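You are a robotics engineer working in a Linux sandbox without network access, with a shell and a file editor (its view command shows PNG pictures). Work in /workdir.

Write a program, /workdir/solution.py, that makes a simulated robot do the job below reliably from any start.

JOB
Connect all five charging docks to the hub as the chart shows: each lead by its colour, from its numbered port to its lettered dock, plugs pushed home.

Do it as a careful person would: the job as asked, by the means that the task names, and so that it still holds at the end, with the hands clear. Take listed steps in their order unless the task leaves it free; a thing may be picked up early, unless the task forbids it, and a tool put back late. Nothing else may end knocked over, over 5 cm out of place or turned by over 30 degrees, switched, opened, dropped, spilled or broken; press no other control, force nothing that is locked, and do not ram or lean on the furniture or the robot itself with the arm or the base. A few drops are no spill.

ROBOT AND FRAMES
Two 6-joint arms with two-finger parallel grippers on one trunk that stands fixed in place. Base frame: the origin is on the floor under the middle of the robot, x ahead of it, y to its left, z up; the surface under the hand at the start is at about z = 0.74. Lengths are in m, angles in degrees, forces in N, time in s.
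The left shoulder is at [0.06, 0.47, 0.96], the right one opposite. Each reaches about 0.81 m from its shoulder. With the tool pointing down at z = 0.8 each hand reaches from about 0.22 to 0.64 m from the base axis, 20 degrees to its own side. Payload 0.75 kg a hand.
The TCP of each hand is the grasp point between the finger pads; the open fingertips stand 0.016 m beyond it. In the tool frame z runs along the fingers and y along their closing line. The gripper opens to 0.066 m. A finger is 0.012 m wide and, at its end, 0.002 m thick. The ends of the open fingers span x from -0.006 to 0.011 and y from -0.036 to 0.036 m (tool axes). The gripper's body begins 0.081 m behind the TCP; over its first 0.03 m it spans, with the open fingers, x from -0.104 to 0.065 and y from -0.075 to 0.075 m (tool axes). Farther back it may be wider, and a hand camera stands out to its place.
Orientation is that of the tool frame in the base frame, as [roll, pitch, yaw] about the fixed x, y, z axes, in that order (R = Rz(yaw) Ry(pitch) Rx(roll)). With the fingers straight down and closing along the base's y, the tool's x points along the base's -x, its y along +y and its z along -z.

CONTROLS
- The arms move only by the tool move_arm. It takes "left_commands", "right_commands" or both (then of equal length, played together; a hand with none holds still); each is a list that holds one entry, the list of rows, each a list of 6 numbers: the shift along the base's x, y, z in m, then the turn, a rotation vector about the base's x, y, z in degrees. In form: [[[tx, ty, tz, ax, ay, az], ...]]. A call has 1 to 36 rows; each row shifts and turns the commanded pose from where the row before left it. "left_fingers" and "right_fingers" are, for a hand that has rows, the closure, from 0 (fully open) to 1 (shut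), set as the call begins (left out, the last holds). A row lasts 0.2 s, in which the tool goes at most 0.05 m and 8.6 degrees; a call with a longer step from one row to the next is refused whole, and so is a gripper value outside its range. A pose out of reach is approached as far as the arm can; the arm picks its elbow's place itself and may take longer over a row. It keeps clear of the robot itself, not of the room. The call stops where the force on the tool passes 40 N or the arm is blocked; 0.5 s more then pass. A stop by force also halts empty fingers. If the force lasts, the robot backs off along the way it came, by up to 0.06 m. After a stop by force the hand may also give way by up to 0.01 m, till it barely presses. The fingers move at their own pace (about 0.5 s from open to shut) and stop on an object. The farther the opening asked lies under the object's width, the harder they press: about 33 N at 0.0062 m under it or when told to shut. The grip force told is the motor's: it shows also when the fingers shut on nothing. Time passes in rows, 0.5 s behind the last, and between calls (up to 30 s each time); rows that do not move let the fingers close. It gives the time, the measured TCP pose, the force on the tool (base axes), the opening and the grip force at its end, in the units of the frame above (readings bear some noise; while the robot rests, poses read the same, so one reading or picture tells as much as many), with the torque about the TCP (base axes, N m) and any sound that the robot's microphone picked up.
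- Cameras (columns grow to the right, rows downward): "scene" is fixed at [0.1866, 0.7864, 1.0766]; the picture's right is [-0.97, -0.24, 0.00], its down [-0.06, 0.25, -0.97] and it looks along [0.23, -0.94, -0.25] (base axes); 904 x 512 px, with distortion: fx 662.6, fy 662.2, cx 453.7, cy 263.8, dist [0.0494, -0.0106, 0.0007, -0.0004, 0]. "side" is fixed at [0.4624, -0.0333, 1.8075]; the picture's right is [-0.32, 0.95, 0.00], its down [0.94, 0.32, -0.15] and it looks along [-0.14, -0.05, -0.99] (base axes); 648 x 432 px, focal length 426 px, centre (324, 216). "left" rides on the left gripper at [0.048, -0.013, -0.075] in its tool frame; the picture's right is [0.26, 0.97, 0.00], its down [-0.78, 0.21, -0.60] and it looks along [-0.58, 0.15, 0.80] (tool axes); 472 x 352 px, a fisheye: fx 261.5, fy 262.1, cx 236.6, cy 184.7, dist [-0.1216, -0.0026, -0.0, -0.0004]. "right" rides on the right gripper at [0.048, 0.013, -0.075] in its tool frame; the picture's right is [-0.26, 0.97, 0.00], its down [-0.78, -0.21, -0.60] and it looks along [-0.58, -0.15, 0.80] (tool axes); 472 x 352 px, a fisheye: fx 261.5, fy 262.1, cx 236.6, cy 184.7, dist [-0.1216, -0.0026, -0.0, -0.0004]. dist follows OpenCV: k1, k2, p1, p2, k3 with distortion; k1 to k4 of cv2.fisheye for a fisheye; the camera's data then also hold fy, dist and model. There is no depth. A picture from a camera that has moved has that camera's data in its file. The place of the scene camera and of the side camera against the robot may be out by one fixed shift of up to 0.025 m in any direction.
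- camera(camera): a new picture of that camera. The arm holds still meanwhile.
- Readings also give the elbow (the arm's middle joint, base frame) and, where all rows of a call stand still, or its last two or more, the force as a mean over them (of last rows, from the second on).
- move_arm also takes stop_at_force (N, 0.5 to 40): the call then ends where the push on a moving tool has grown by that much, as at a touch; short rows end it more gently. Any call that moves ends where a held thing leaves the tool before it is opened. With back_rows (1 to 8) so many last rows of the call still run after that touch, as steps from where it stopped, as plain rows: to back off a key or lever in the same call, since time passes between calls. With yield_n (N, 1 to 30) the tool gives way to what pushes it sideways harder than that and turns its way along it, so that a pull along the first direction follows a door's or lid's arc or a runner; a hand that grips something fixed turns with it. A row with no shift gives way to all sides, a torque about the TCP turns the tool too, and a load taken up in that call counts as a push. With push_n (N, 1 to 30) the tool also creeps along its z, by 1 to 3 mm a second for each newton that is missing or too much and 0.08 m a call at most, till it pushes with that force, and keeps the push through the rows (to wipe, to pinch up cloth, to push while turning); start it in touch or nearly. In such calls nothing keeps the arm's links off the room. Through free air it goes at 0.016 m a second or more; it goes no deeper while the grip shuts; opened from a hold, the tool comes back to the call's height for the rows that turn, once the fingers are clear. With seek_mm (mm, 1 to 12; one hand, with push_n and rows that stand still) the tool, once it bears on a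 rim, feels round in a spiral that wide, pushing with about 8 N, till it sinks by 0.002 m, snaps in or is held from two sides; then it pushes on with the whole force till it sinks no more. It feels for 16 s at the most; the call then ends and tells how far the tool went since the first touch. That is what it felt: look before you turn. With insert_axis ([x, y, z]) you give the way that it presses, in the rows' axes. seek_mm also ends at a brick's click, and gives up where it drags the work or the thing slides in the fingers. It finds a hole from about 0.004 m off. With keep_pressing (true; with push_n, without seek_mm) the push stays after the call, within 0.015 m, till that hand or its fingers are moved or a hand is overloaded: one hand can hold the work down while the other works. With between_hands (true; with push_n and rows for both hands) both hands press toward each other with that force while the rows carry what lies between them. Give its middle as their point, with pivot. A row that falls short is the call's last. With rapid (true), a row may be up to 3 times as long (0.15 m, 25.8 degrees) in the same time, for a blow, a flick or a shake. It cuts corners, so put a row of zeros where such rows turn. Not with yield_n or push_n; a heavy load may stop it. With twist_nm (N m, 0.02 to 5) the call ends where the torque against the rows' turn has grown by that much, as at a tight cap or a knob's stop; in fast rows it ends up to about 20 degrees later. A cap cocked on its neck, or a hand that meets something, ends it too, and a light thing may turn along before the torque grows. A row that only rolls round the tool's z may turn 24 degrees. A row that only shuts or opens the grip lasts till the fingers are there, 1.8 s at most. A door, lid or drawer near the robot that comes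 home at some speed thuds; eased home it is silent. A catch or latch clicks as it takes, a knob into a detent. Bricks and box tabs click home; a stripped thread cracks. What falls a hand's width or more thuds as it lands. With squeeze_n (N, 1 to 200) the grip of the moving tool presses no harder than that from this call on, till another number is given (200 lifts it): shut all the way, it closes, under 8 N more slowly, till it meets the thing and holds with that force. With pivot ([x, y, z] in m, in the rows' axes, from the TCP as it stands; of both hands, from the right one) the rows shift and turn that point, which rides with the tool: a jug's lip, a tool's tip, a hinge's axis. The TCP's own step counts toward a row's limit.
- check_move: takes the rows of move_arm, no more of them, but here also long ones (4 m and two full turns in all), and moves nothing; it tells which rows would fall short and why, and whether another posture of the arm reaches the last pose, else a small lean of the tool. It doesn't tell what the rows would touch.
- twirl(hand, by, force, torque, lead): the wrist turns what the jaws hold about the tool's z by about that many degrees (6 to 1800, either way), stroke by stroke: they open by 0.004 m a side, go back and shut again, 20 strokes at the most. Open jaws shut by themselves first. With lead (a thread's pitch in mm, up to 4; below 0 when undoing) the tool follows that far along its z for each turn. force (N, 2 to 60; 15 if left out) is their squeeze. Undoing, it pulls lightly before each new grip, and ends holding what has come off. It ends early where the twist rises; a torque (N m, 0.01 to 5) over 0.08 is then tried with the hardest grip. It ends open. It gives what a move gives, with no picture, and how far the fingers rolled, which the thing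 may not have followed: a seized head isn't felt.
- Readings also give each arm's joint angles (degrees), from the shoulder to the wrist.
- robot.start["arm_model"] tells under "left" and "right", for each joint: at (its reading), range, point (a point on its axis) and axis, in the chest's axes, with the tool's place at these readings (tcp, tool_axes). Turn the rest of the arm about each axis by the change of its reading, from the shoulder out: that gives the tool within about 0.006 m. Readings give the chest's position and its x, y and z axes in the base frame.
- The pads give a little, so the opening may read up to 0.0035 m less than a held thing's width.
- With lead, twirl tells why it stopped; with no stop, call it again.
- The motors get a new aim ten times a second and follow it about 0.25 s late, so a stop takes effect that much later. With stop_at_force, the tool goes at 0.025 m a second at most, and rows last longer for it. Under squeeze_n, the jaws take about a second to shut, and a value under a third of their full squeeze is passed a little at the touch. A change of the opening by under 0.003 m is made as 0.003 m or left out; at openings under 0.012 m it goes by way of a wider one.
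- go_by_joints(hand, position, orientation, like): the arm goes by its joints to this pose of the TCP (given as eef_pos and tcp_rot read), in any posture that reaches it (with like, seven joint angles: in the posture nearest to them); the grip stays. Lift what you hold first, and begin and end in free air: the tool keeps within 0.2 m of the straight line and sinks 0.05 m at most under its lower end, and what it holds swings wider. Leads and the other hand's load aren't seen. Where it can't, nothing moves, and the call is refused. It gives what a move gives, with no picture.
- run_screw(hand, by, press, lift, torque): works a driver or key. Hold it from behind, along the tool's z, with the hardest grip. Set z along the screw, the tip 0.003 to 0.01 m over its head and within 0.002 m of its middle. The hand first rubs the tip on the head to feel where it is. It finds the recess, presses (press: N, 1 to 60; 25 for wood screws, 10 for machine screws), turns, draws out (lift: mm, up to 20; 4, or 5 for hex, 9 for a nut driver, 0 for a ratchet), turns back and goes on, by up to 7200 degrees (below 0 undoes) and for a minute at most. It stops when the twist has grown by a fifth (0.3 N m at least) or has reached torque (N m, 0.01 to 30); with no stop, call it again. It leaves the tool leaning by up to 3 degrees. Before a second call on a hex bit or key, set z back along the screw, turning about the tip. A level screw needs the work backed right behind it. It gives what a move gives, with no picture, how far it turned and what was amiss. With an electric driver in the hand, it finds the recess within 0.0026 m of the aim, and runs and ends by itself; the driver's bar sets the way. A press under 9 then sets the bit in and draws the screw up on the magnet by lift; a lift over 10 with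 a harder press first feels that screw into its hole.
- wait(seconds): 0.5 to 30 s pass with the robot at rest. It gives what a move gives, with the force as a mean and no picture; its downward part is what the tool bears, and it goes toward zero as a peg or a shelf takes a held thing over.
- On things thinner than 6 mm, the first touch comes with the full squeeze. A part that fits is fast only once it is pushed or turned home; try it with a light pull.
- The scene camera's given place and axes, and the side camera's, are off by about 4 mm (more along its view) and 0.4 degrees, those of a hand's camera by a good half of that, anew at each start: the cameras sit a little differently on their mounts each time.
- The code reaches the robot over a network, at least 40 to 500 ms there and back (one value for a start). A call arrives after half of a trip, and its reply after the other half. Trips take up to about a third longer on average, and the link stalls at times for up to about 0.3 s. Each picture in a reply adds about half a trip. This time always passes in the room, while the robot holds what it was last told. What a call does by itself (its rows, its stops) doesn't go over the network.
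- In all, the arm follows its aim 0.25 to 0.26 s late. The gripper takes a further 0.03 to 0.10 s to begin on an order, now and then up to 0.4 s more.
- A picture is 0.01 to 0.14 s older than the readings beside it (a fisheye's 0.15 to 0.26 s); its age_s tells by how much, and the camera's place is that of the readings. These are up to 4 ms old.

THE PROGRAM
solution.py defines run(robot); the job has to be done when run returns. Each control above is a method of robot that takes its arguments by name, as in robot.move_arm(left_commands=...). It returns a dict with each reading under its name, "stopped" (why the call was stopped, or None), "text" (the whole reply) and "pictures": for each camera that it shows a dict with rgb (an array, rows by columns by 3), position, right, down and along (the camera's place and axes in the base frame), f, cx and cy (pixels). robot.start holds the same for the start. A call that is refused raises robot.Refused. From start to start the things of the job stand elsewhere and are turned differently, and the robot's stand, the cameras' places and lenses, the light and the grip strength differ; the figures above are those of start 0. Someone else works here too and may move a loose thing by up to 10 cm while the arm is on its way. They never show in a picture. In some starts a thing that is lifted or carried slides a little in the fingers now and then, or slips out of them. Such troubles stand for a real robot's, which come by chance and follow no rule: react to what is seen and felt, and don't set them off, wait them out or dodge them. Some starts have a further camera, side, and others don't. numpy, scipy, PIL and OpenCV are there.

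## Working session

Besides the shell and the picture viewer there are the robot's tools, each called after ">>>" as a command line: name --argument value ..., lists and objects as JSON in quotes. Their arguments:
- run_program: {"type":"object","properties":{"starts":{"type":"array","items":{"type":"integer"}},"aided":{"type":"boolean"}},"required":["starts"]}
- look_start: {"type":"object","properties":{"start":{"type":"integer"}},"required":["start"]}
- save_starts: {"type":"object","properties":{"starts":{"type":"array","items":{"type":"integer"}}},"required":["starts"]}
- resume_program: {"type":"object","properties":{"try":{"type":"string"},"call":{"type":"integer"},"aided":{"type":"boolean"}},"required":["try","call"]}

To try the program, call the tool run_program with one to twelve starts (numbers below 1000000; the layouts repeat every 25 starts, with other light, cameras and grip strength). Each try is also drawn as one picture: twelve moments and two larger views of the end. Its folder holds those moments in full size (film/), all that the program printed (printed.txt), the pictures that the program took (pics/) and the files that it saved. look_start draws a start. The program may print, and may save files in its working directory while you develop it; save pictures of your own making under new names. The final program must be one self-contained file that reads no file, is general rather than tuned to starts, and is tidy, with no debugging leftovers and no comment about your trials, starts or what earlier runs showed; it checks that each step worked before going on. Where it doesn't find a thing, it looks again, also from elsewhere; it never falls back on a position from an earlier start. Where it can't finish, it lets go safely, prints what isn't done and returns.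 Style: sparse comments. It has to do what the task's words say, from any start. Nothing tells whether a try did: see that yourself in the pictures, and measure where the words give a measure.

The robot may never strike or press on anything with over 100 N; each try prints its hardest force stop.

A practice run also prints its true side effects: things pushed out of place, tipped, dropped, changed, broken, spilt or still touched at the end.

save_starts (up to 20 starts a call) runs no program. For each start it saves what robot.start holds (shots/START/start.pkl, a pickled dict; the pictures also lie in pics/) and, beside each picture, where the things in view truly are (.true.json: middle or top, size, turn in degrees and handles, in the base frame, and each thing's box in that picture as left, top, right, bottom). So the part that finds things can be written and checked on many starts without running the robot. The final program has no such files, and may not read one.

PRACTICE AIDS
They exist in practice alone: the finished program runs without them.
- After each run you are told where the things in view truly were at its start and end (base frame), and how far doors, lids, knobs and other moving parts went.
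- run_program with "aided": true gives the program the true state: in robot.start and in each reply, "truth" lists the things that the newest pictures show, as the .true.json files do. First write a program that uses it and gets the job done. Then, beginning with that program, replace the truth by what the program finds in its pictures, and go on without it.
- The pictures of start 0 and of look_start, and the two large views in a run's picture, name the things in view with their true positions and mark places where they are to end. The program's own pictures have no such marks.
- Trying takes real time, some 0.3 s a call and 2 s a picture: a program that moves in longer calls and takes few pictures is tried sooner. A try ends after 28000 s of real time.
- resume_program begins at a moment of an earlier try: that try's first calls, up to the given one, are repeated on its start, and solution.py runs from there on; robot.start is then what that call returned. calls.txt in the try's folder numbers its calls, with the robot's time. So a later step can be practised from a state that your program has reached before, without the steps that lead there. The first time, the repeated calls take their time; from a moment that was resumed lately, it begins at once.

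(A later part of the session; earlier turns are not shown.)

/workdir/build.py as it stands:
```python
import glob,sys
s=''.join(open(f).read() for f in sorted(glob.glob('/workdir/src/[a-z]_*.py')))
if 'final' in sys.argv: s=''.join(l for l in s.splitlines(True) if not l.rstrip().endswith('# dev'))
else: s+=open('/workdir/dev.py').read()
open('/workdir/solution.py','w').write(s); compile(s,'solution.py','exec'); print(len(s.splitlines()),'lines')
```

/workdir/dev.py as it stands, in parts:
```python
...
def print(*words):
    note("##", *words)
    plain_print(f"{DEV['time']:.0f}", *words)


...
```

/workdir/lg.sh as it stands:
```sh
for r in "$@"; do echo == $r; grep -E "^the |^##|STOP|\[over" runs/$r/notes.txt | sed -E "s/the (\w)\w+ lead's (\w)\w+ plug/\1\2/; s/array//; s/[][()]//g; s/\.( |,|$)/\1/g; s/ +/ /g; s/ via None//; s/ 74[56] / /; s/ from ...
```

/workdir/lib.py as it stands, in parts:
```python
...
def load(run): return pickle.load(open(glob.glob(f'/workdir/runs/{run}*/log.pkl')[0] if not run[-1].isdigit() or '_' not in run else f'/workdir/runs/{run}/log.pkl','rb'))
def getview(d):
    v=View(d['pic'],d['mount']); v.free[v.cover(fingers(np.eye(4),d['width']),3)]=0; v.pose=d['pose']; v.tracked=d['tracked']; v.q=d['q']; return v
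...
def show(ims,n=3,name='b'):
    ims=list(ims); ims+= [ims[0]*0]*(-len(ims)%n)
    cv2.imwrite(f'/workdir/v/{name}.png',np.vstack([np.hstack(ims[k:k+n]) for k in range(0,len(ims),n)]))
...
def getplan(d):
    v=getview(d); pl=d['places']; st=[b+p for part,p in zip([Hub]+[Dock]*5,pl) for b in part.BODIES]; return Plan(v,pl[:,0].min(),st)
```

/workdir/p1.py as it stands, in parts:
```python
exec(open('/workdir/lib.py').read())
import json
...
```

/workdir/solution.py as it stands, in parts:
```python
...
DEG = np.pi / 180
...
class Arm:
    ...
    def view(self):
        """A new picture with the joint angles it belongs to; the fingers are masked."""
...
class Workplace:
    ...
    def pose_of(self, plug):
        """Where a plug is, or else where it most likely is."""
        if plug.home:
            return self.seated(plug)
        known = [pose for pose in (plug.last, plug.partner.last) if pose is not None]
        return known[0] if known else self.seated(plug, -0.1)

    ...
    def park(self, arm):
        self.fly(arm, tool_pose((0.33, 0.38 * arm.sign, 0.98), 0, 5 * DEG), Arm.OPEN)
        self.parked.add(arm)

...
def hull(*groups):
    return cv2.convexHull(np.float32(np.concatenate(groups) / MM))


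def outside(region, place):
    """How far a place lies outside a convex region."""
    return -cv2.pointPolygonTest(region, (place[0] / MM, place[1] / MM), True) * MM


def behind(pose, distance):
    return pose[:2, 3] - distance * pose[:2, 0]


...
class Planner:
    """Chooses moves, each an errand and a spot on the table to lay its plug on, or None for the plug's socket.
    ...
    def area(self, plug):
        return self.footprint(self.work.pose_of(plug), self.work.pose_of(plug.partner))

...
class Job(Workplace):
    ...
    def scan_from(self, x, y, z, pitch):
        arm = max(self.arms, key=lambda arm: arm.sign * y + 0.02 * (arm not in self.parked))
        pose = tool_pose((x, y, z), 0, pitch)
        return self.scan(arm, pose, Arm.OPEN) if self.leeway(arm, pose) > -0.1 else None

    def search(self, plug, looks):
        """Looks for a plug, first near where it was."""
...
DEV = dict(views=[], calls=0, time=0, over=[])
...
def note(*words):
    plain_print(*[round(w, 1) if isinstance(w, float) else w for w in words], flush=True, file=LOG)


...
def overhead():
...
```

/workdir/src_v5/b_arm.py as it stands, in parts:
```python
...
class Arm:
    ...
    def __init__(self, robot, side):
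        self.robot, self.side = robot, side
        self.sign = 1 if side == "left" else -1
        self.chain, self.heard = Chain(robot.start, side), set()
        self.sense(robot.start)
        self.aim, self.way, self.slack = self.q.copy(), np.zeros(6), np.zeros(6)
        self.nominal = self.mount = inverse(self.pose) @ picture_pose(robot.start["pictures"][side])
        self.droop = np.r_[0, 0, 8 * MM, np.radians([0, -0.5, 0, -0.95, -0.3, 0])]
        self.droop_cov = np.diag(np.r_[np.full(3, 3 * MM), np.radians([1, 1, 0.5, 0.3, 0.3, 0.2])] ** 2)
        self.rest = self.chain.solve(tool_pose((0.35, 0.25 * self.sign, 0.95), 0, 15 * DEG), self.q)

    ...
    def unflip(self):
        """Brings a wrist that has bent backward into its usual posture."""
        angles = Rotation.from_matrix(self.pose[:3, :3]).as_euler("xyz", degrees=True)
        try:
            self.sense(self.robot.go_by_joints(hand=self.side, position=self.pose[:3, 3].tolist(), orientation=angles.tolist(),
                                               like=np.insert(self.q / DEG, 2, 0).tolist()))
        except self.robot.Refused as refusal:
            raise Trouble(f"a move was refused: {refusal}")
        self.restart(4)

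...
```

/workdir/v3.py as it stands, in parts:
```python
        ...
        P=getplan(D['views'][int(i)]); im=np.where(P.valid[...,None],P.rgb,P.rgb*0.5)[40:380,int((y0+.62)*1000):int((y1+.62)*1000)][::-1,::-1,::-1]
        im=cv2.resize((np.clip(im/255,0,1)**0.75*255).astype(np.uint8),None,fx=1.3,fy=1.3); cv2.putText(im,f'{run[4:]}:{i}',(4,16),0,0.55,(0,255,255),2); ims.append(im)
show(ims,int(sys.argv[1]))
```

View /workdir/v/b.png

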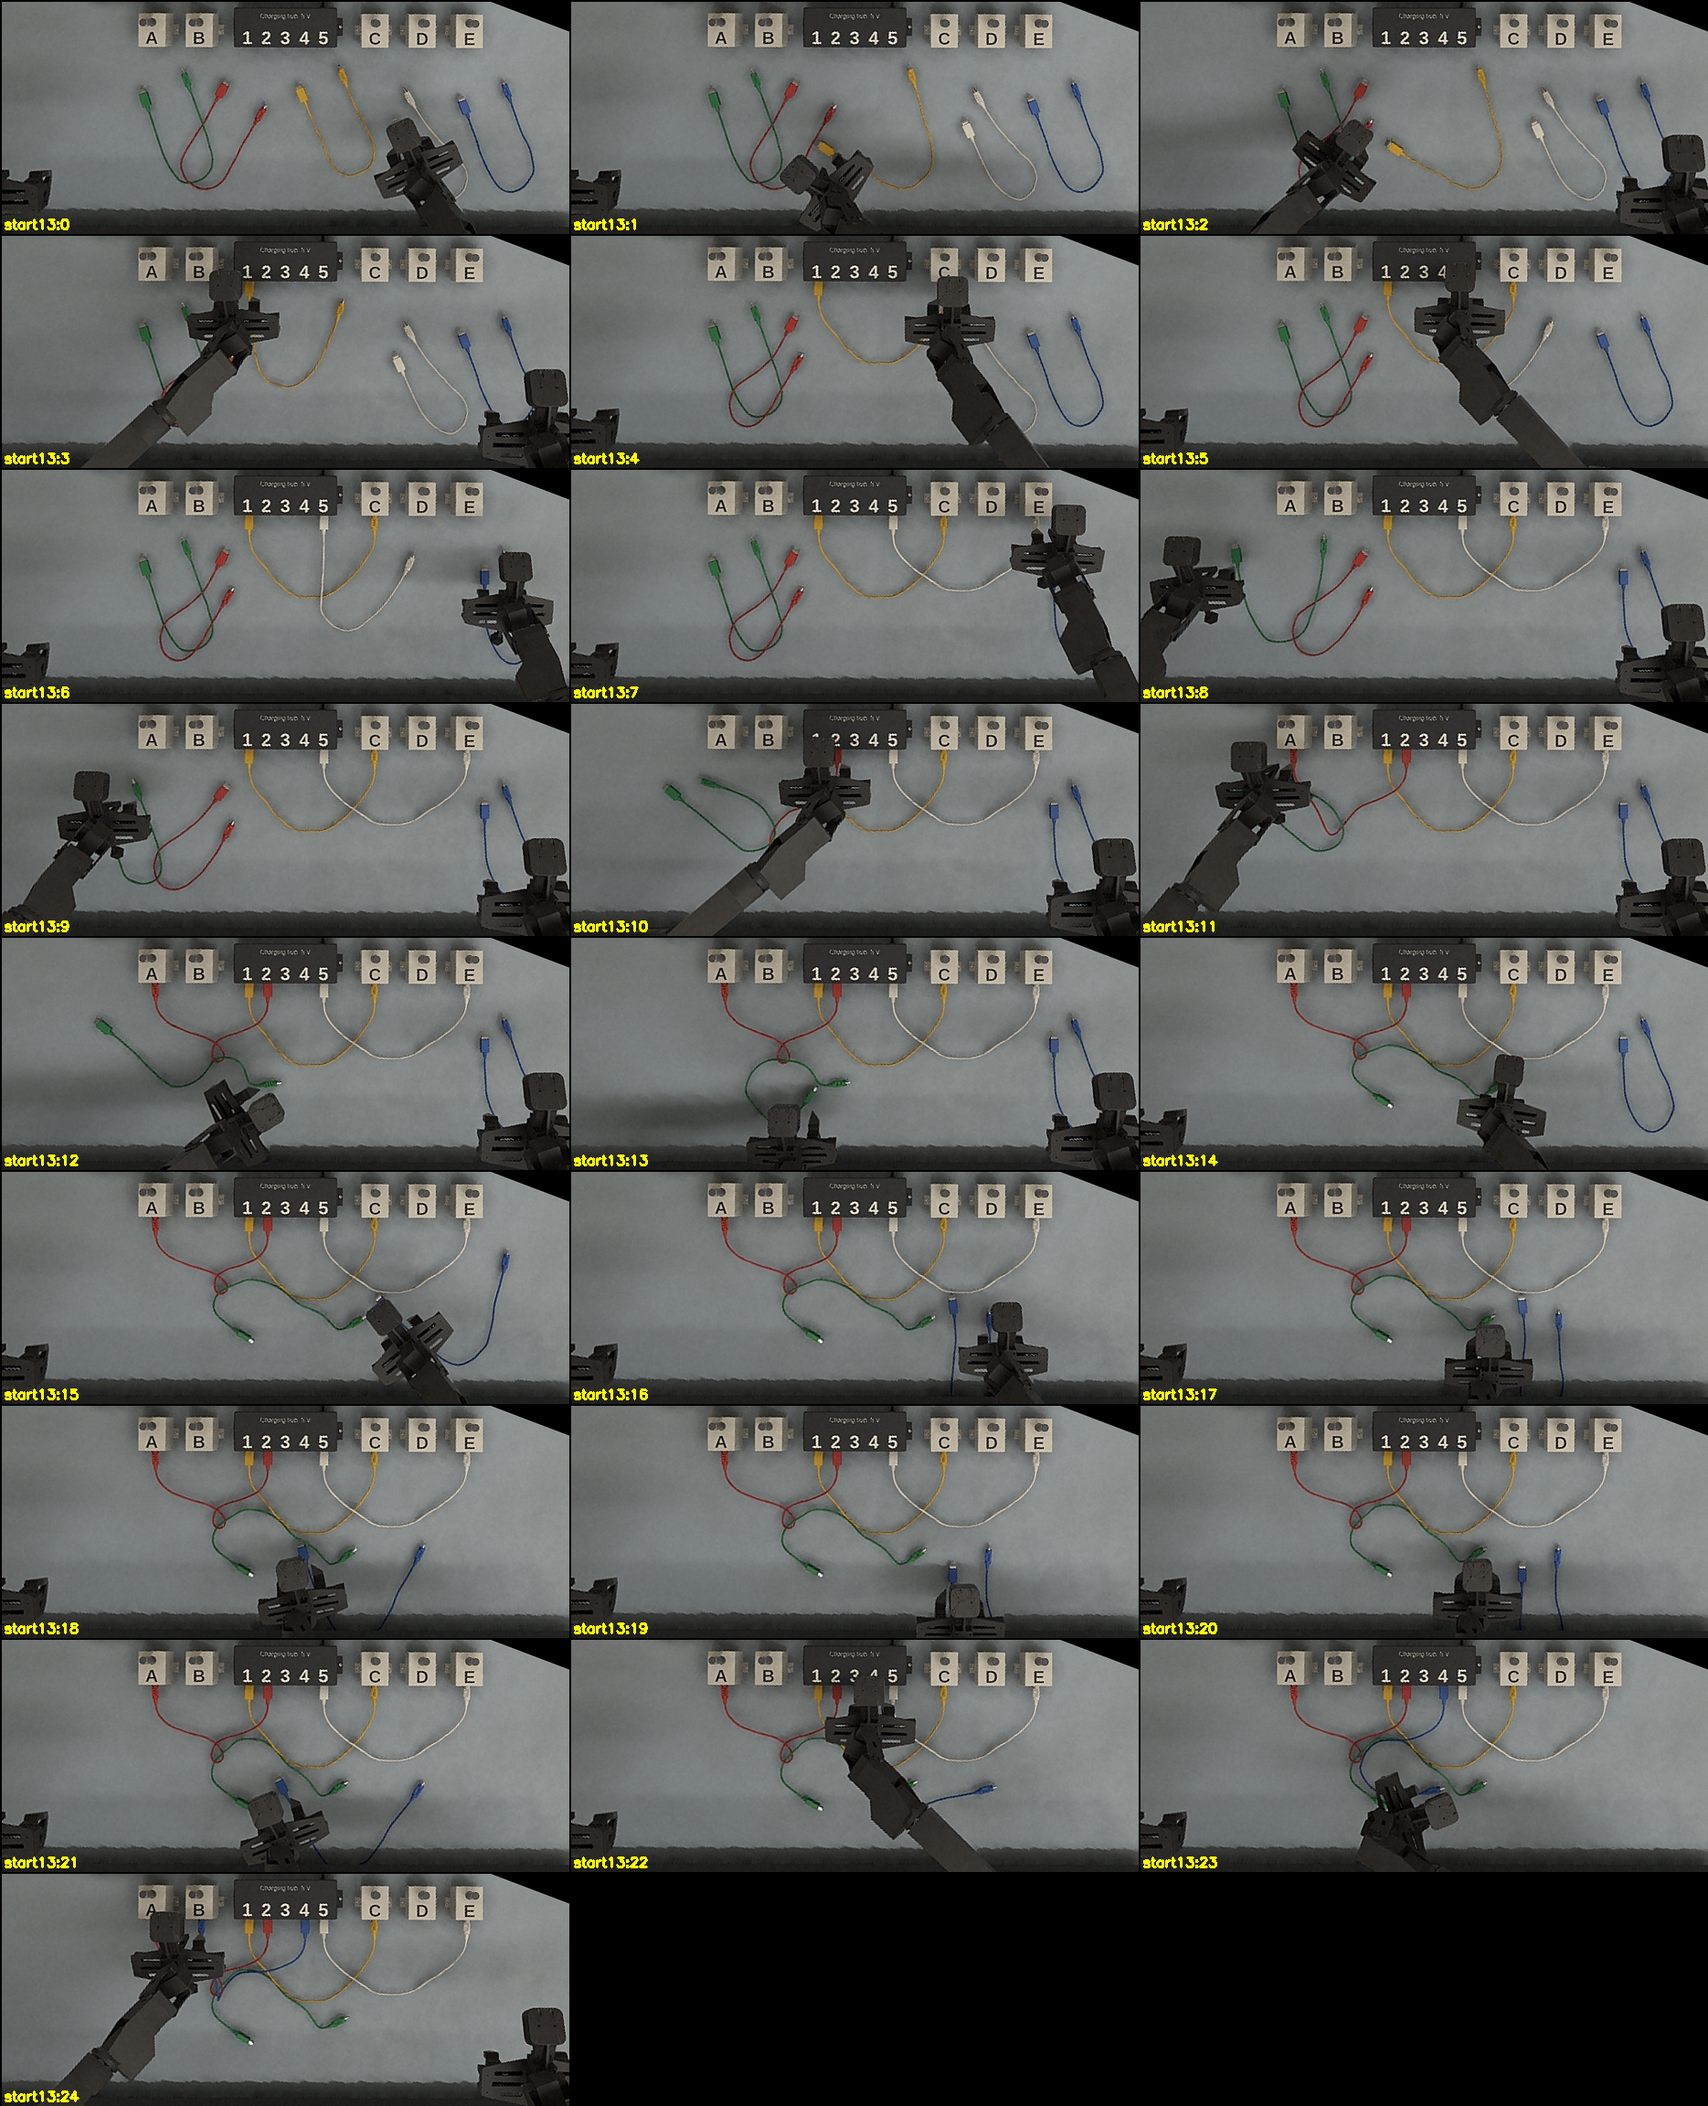

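```bash
cd /workdir; cat > oz.py <<'E'
# zoomed overhead: COLS y0 y1 RUN:i,j
exec(open('/workdir/lib.py').read())
ims=[]; y0,y1=float(sys.argv[2]),float(sys.argv[3])
for a in sys.argv[4:]:
    run,idx=a.split(':'); D=load(run); O=D['over']
    for i in [int(i) for i in idx.split(',')]:
        pic=D['start']['pictures']['side']; P=np.moveaxis(np.mgrid[0.54:0.19:-0.001,y1:y0:-0.001,0.745:0.746][...,0],0,-1)-pic['position']
        u=(P@pic['right'])/(P@pic['along'])*pic['f']+pic['cx']; v=(P@pic['down'])/(P@pic['along'])*pic['f']+pic['cy']
        im=cv2.remap(np.ascontiguousarray((O[i] if i>=0 else pic['rgb'])[...,::-1]),np.float32(u),np.float32(v),cv2.INTER_CUBIC); im=np.clip(im*1.4,0,255).astype(np.uint8); cv2.putText(im,f'{run[4:]}:{i}',(4,340),0,0.5,(0,255,255),2); im[:2]=0; im[:,:2]=0; ims.append(im)
show(ims,int(sys.argv[1]))
E
bash lg.sh 020_start36 | sed -n 9,40p; python3 oz.py 4 -0.03 0.43 020_start13:0,7,8,9,10,11,12 020_start36:7,9,10,11,12,17,19,21,22
```

```text
wr E R22 483 -213 5 via 324.4, -160 , -70 @6
bf 4 R15 357 -212 20 via 284.4, -210 , 0 @7
wr E R22 323 -160 -68 @8
gf 3 L15 418 300 41 via 444.4, 430 , 11 @9
gr D L15 474 232 37 via 444.4, 360 , 0
## gr does not show close by
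gr D L15 484 228 15 via 444.4, 360 , 0 @10
rf 2 L22 455 151 -40 @11
rr A L22 405 110 -31 @12
br B R28 323 -352 -1 via 324.4, -280 , 0 @13
bf 4 R22 281 -211 0 via 324.4, -40 , 13 @14
br B R28 322 -279 3 via 324.4, -110 , 0 @15
bf 4 R22 325 -40 16 @16
br B R22 329 -106 8 via 324.4, -70 , -70 @17
br B L22 323 -72 -72 @18
gr D L15 464 368 79 via 324.4, 100 , -59 @19
gf 3 L22 417 385 68 via 324.4, 170 , 0 @20
gr D L22 331 103 -60 via 299.4, -110 , -37 @21
gf 3 L40 323 199 12 @22
gr D R22 303 -67 -55
## gr is not where it was
gr D L46 343 -44 -113 via 324.4, -170 , -70 @23
gr D R22 332 -145 -92 @24
## calls 567 time 709.2 cpu 75.2
```

View /workdir/v/b.png

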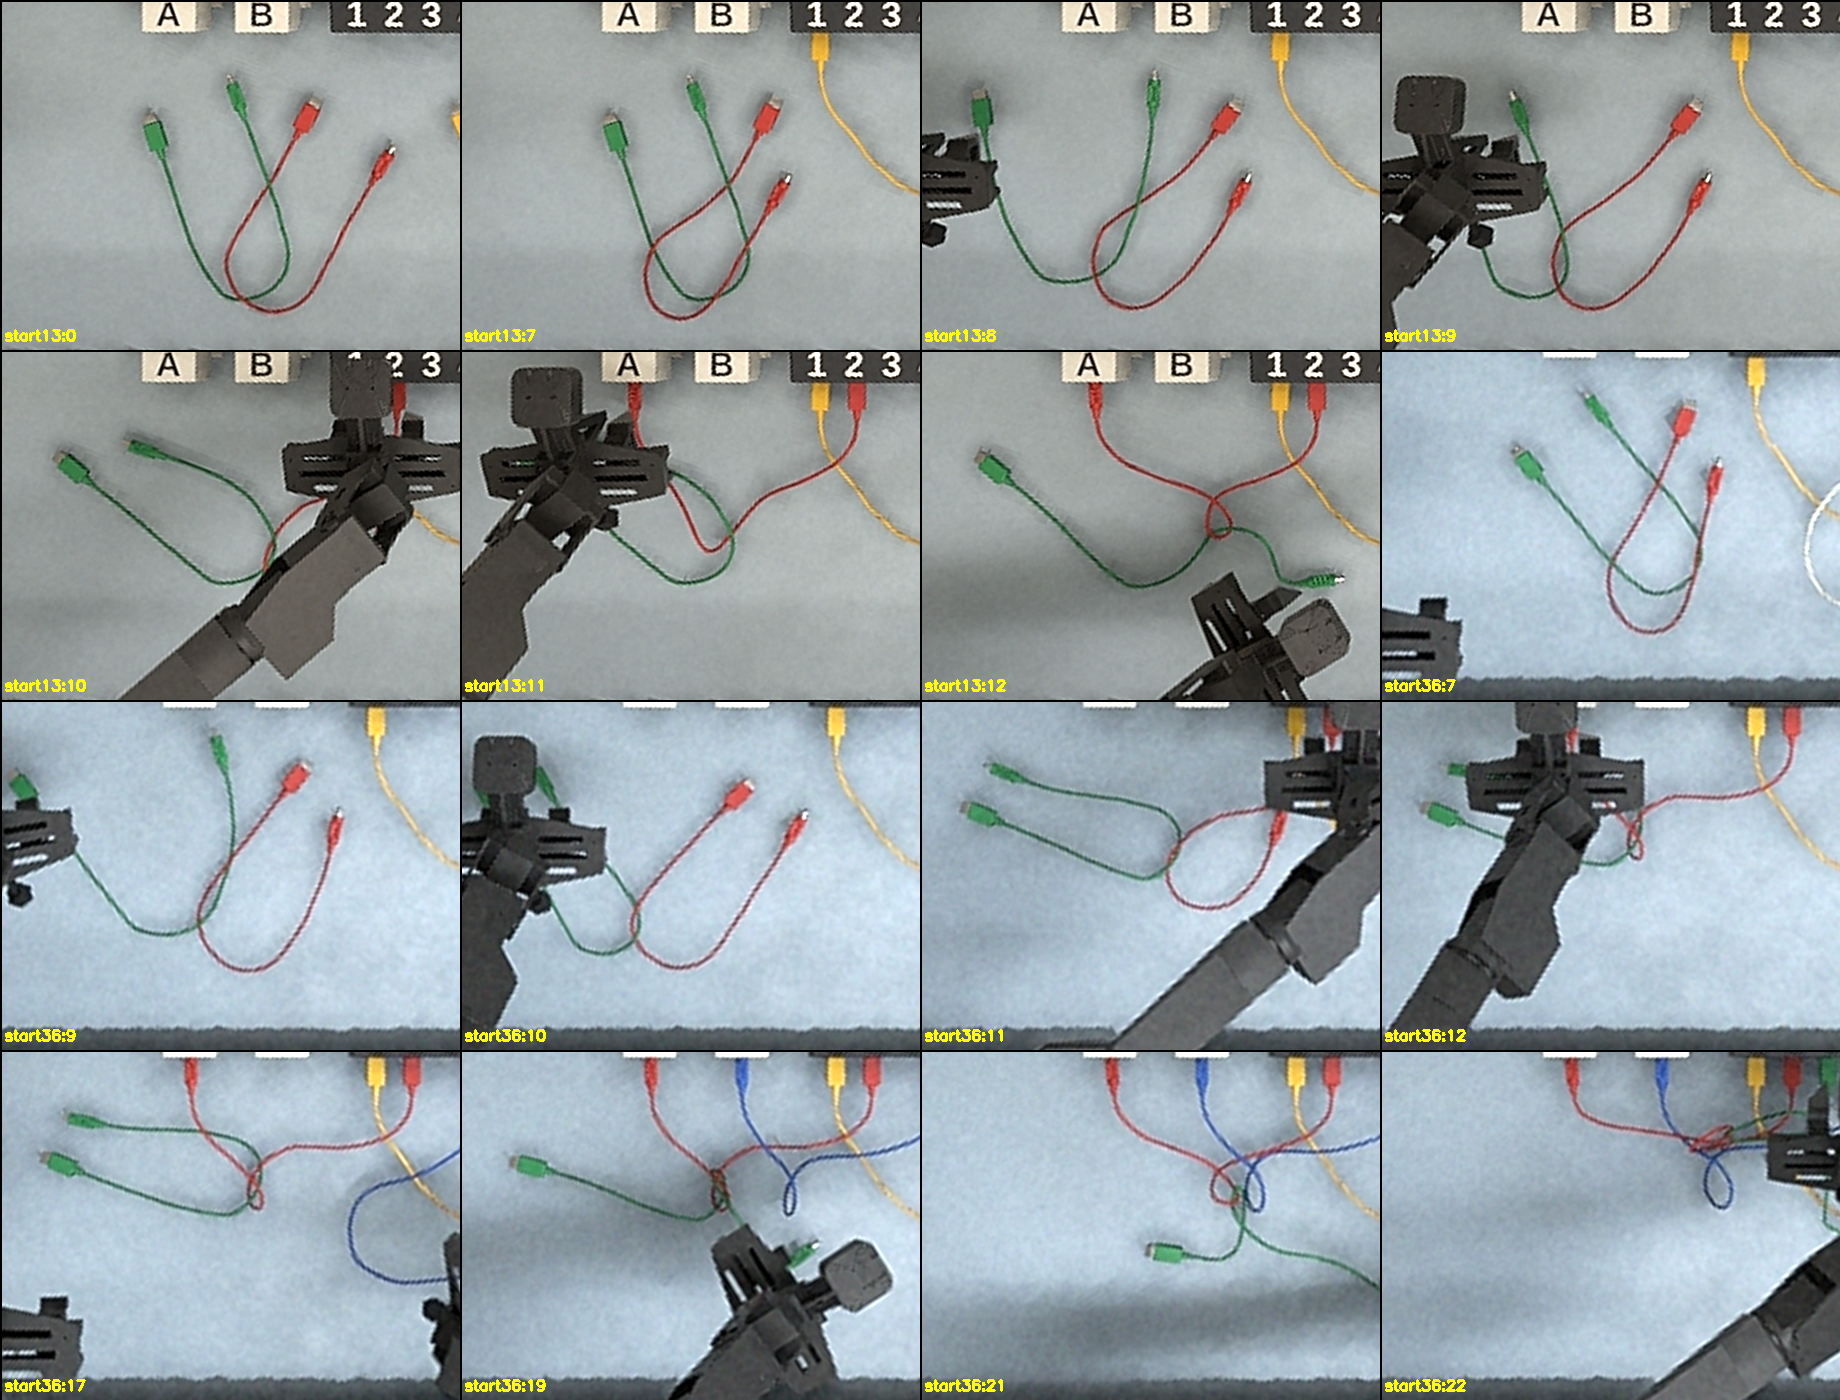

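```bash
cd /workdir; grep -n "crossing" runs/020_*/notes.txt | cut -c1-80; sed -n 1,22p runs/020_start49/notes.txt | cut -c1-80; python3 - <<'E'
exec(open('/workdir/lib.py').read())
D=load('020_start49'); ims=[]
for i in (10,11,12):
    d=D['views'][i]; P=getplan(d); im=np.where(P.valid[...,None],P.rgb,P.rgb*0.5)[0:380,150:1000][::-1,::-1,::-1]
    im=(np.clip(im/255,0,1)**0.75*255).astype(np.uint8); print(i,getview(d).eye)
    for x in (0.2,0.3,0.4): cv2.line(im,(0,int(380-(x-.15)*1000)),(30,int(380-(x-.15)*1000)),(0,255,255),1)
    ims.append(im)
show(ims,2)
E
```

```text
runs/020_start13/notes.txt:41:crossing yellow white 0.00
runs/020_start19/notes.txt:33:crossing white blue -1.00
runs/020_start23/notes.txt:32:crossing white blue -1.00
runs/020_start36/notes.txt:41:crossing yellow white 0.00
runs/020_start36/notes.txt:43:crossing white blue 0.84
runs/020_start49/notes.txt:33:crossing red green -0.94
runs/020_start49/notes.txt:35:crossing white blue -1.00
      [view 0 call 6 t 10 left fit 0.90]
  dock 86 0.7 10.8 0.8854709 [-0.   0.2  0. ]
  dock 56 0.7 10.7 0.91398346 [-0.   0.3  0. ]
  dock 55 0.3 3.6 0.23937643 [ 0.  -0.2  0. ]
  dock 48 0.2 3.6 0.49851847 [-0.  -0.1  0. ]
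  dock 47 0.2 3.9 0.43972683 [ 0.  -0.2  0. ]
      [view 1 call 8 t 14 left fit 0.79]
swaps 0.1 (np.int64(0), np.int64(3)) 0.77702516
swaps 0.0 (np.int64(0), np.int64(4)) 0.8851295
swaps 0.3 (np.int64(2), np.int64(4)) 0.8269457
swaps 0.3 (np.int64(2), np.int64(3)) 0.8863407
      [view 2 call 10 t 18 left fit 0.79]
      [view 3 call 12 t 22 left fit 0.74]
  dock 73 0.0 0.0 0.55725104 [-0.   0.3  0. ]
  dock 76 0.0 0.3 0.44151688 [0.  0.3 0. ]
      [view 4 call 14 t 26 left fit 0.59]
  dock 86 0.1 0.0 0.43755758 [-0.   0.4  0. ]
  dock 86 0.1 0.1 0.5093685 [-0.   0.4  0. ]
  dock 62 0.1 5.7 0.17761192 [0.  0.3 0. ]
  dock 64 0.0 0.2 0.36679834 [0.  0.4 0. ]
      [view 5 call 17 t 32 right fit 0.75]
  dock 80 0.5 11.0 0.90419835 [-0.  -0.2  0. ]
10 [ 0.2 -0.3  0.9]
11 [0.3 0.1 0.9]
12 [0.3 0.  0.8]
```

View /workdir/v/b.png

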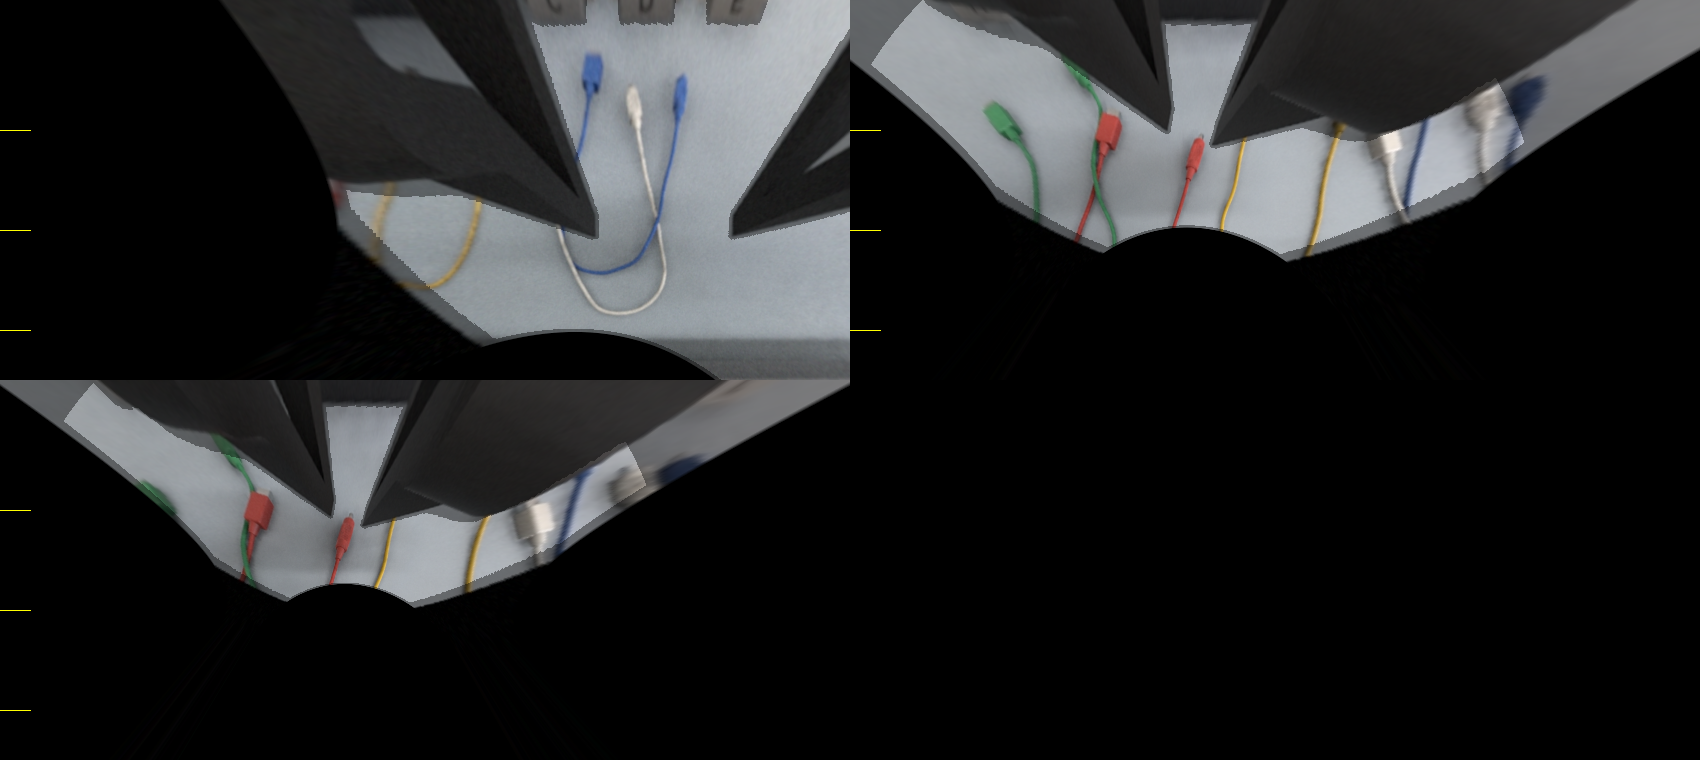

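```bash
cd /workdir; cat > probe2.py <<'E'


def probe_connect(self):
    for plug in self.plugs:
        self.search(plug, 6)
    planner = Planner(self)
    DEV["pairs"] = []
    for arm in self.arms:
        self.park(arm)
    overhead()
    for first, second in itertools.combinations([lead[0] for lead in planner.leads], 2):
        near = [point for lead, other in ((first, second), (second, first)) for end in (lead, lead.partner)
                for point in (behind(self.pose_of(end), back) for back in np.arange(0, 0.19, 0.02))
                if outside(hull(planner.area(other)), point) < 0.012]
        if near:
            y, views = np.mean(near, axis=0)[1], []
            for x, aside, z in ((0.25, 0, 0.86), (0.27, 0.045, 0.86), (0.24, -0.045, 0.86), (0.32, 0, 0.84), (0.22, 0, 0.83)):
                plan = self.scan_from(x, y + aside, z, 5 * DEG)
                views.append(plan and plan.view.index)
            note("pair", first.colour, second.colour, len(near), round(y * 1000), views)
    for plug in self.plugs:
        plug.home = True


Job.connect = probe_connect
E
python3 build.py; cat probe2.py >> solution.py
```

```text
2147 lines
```

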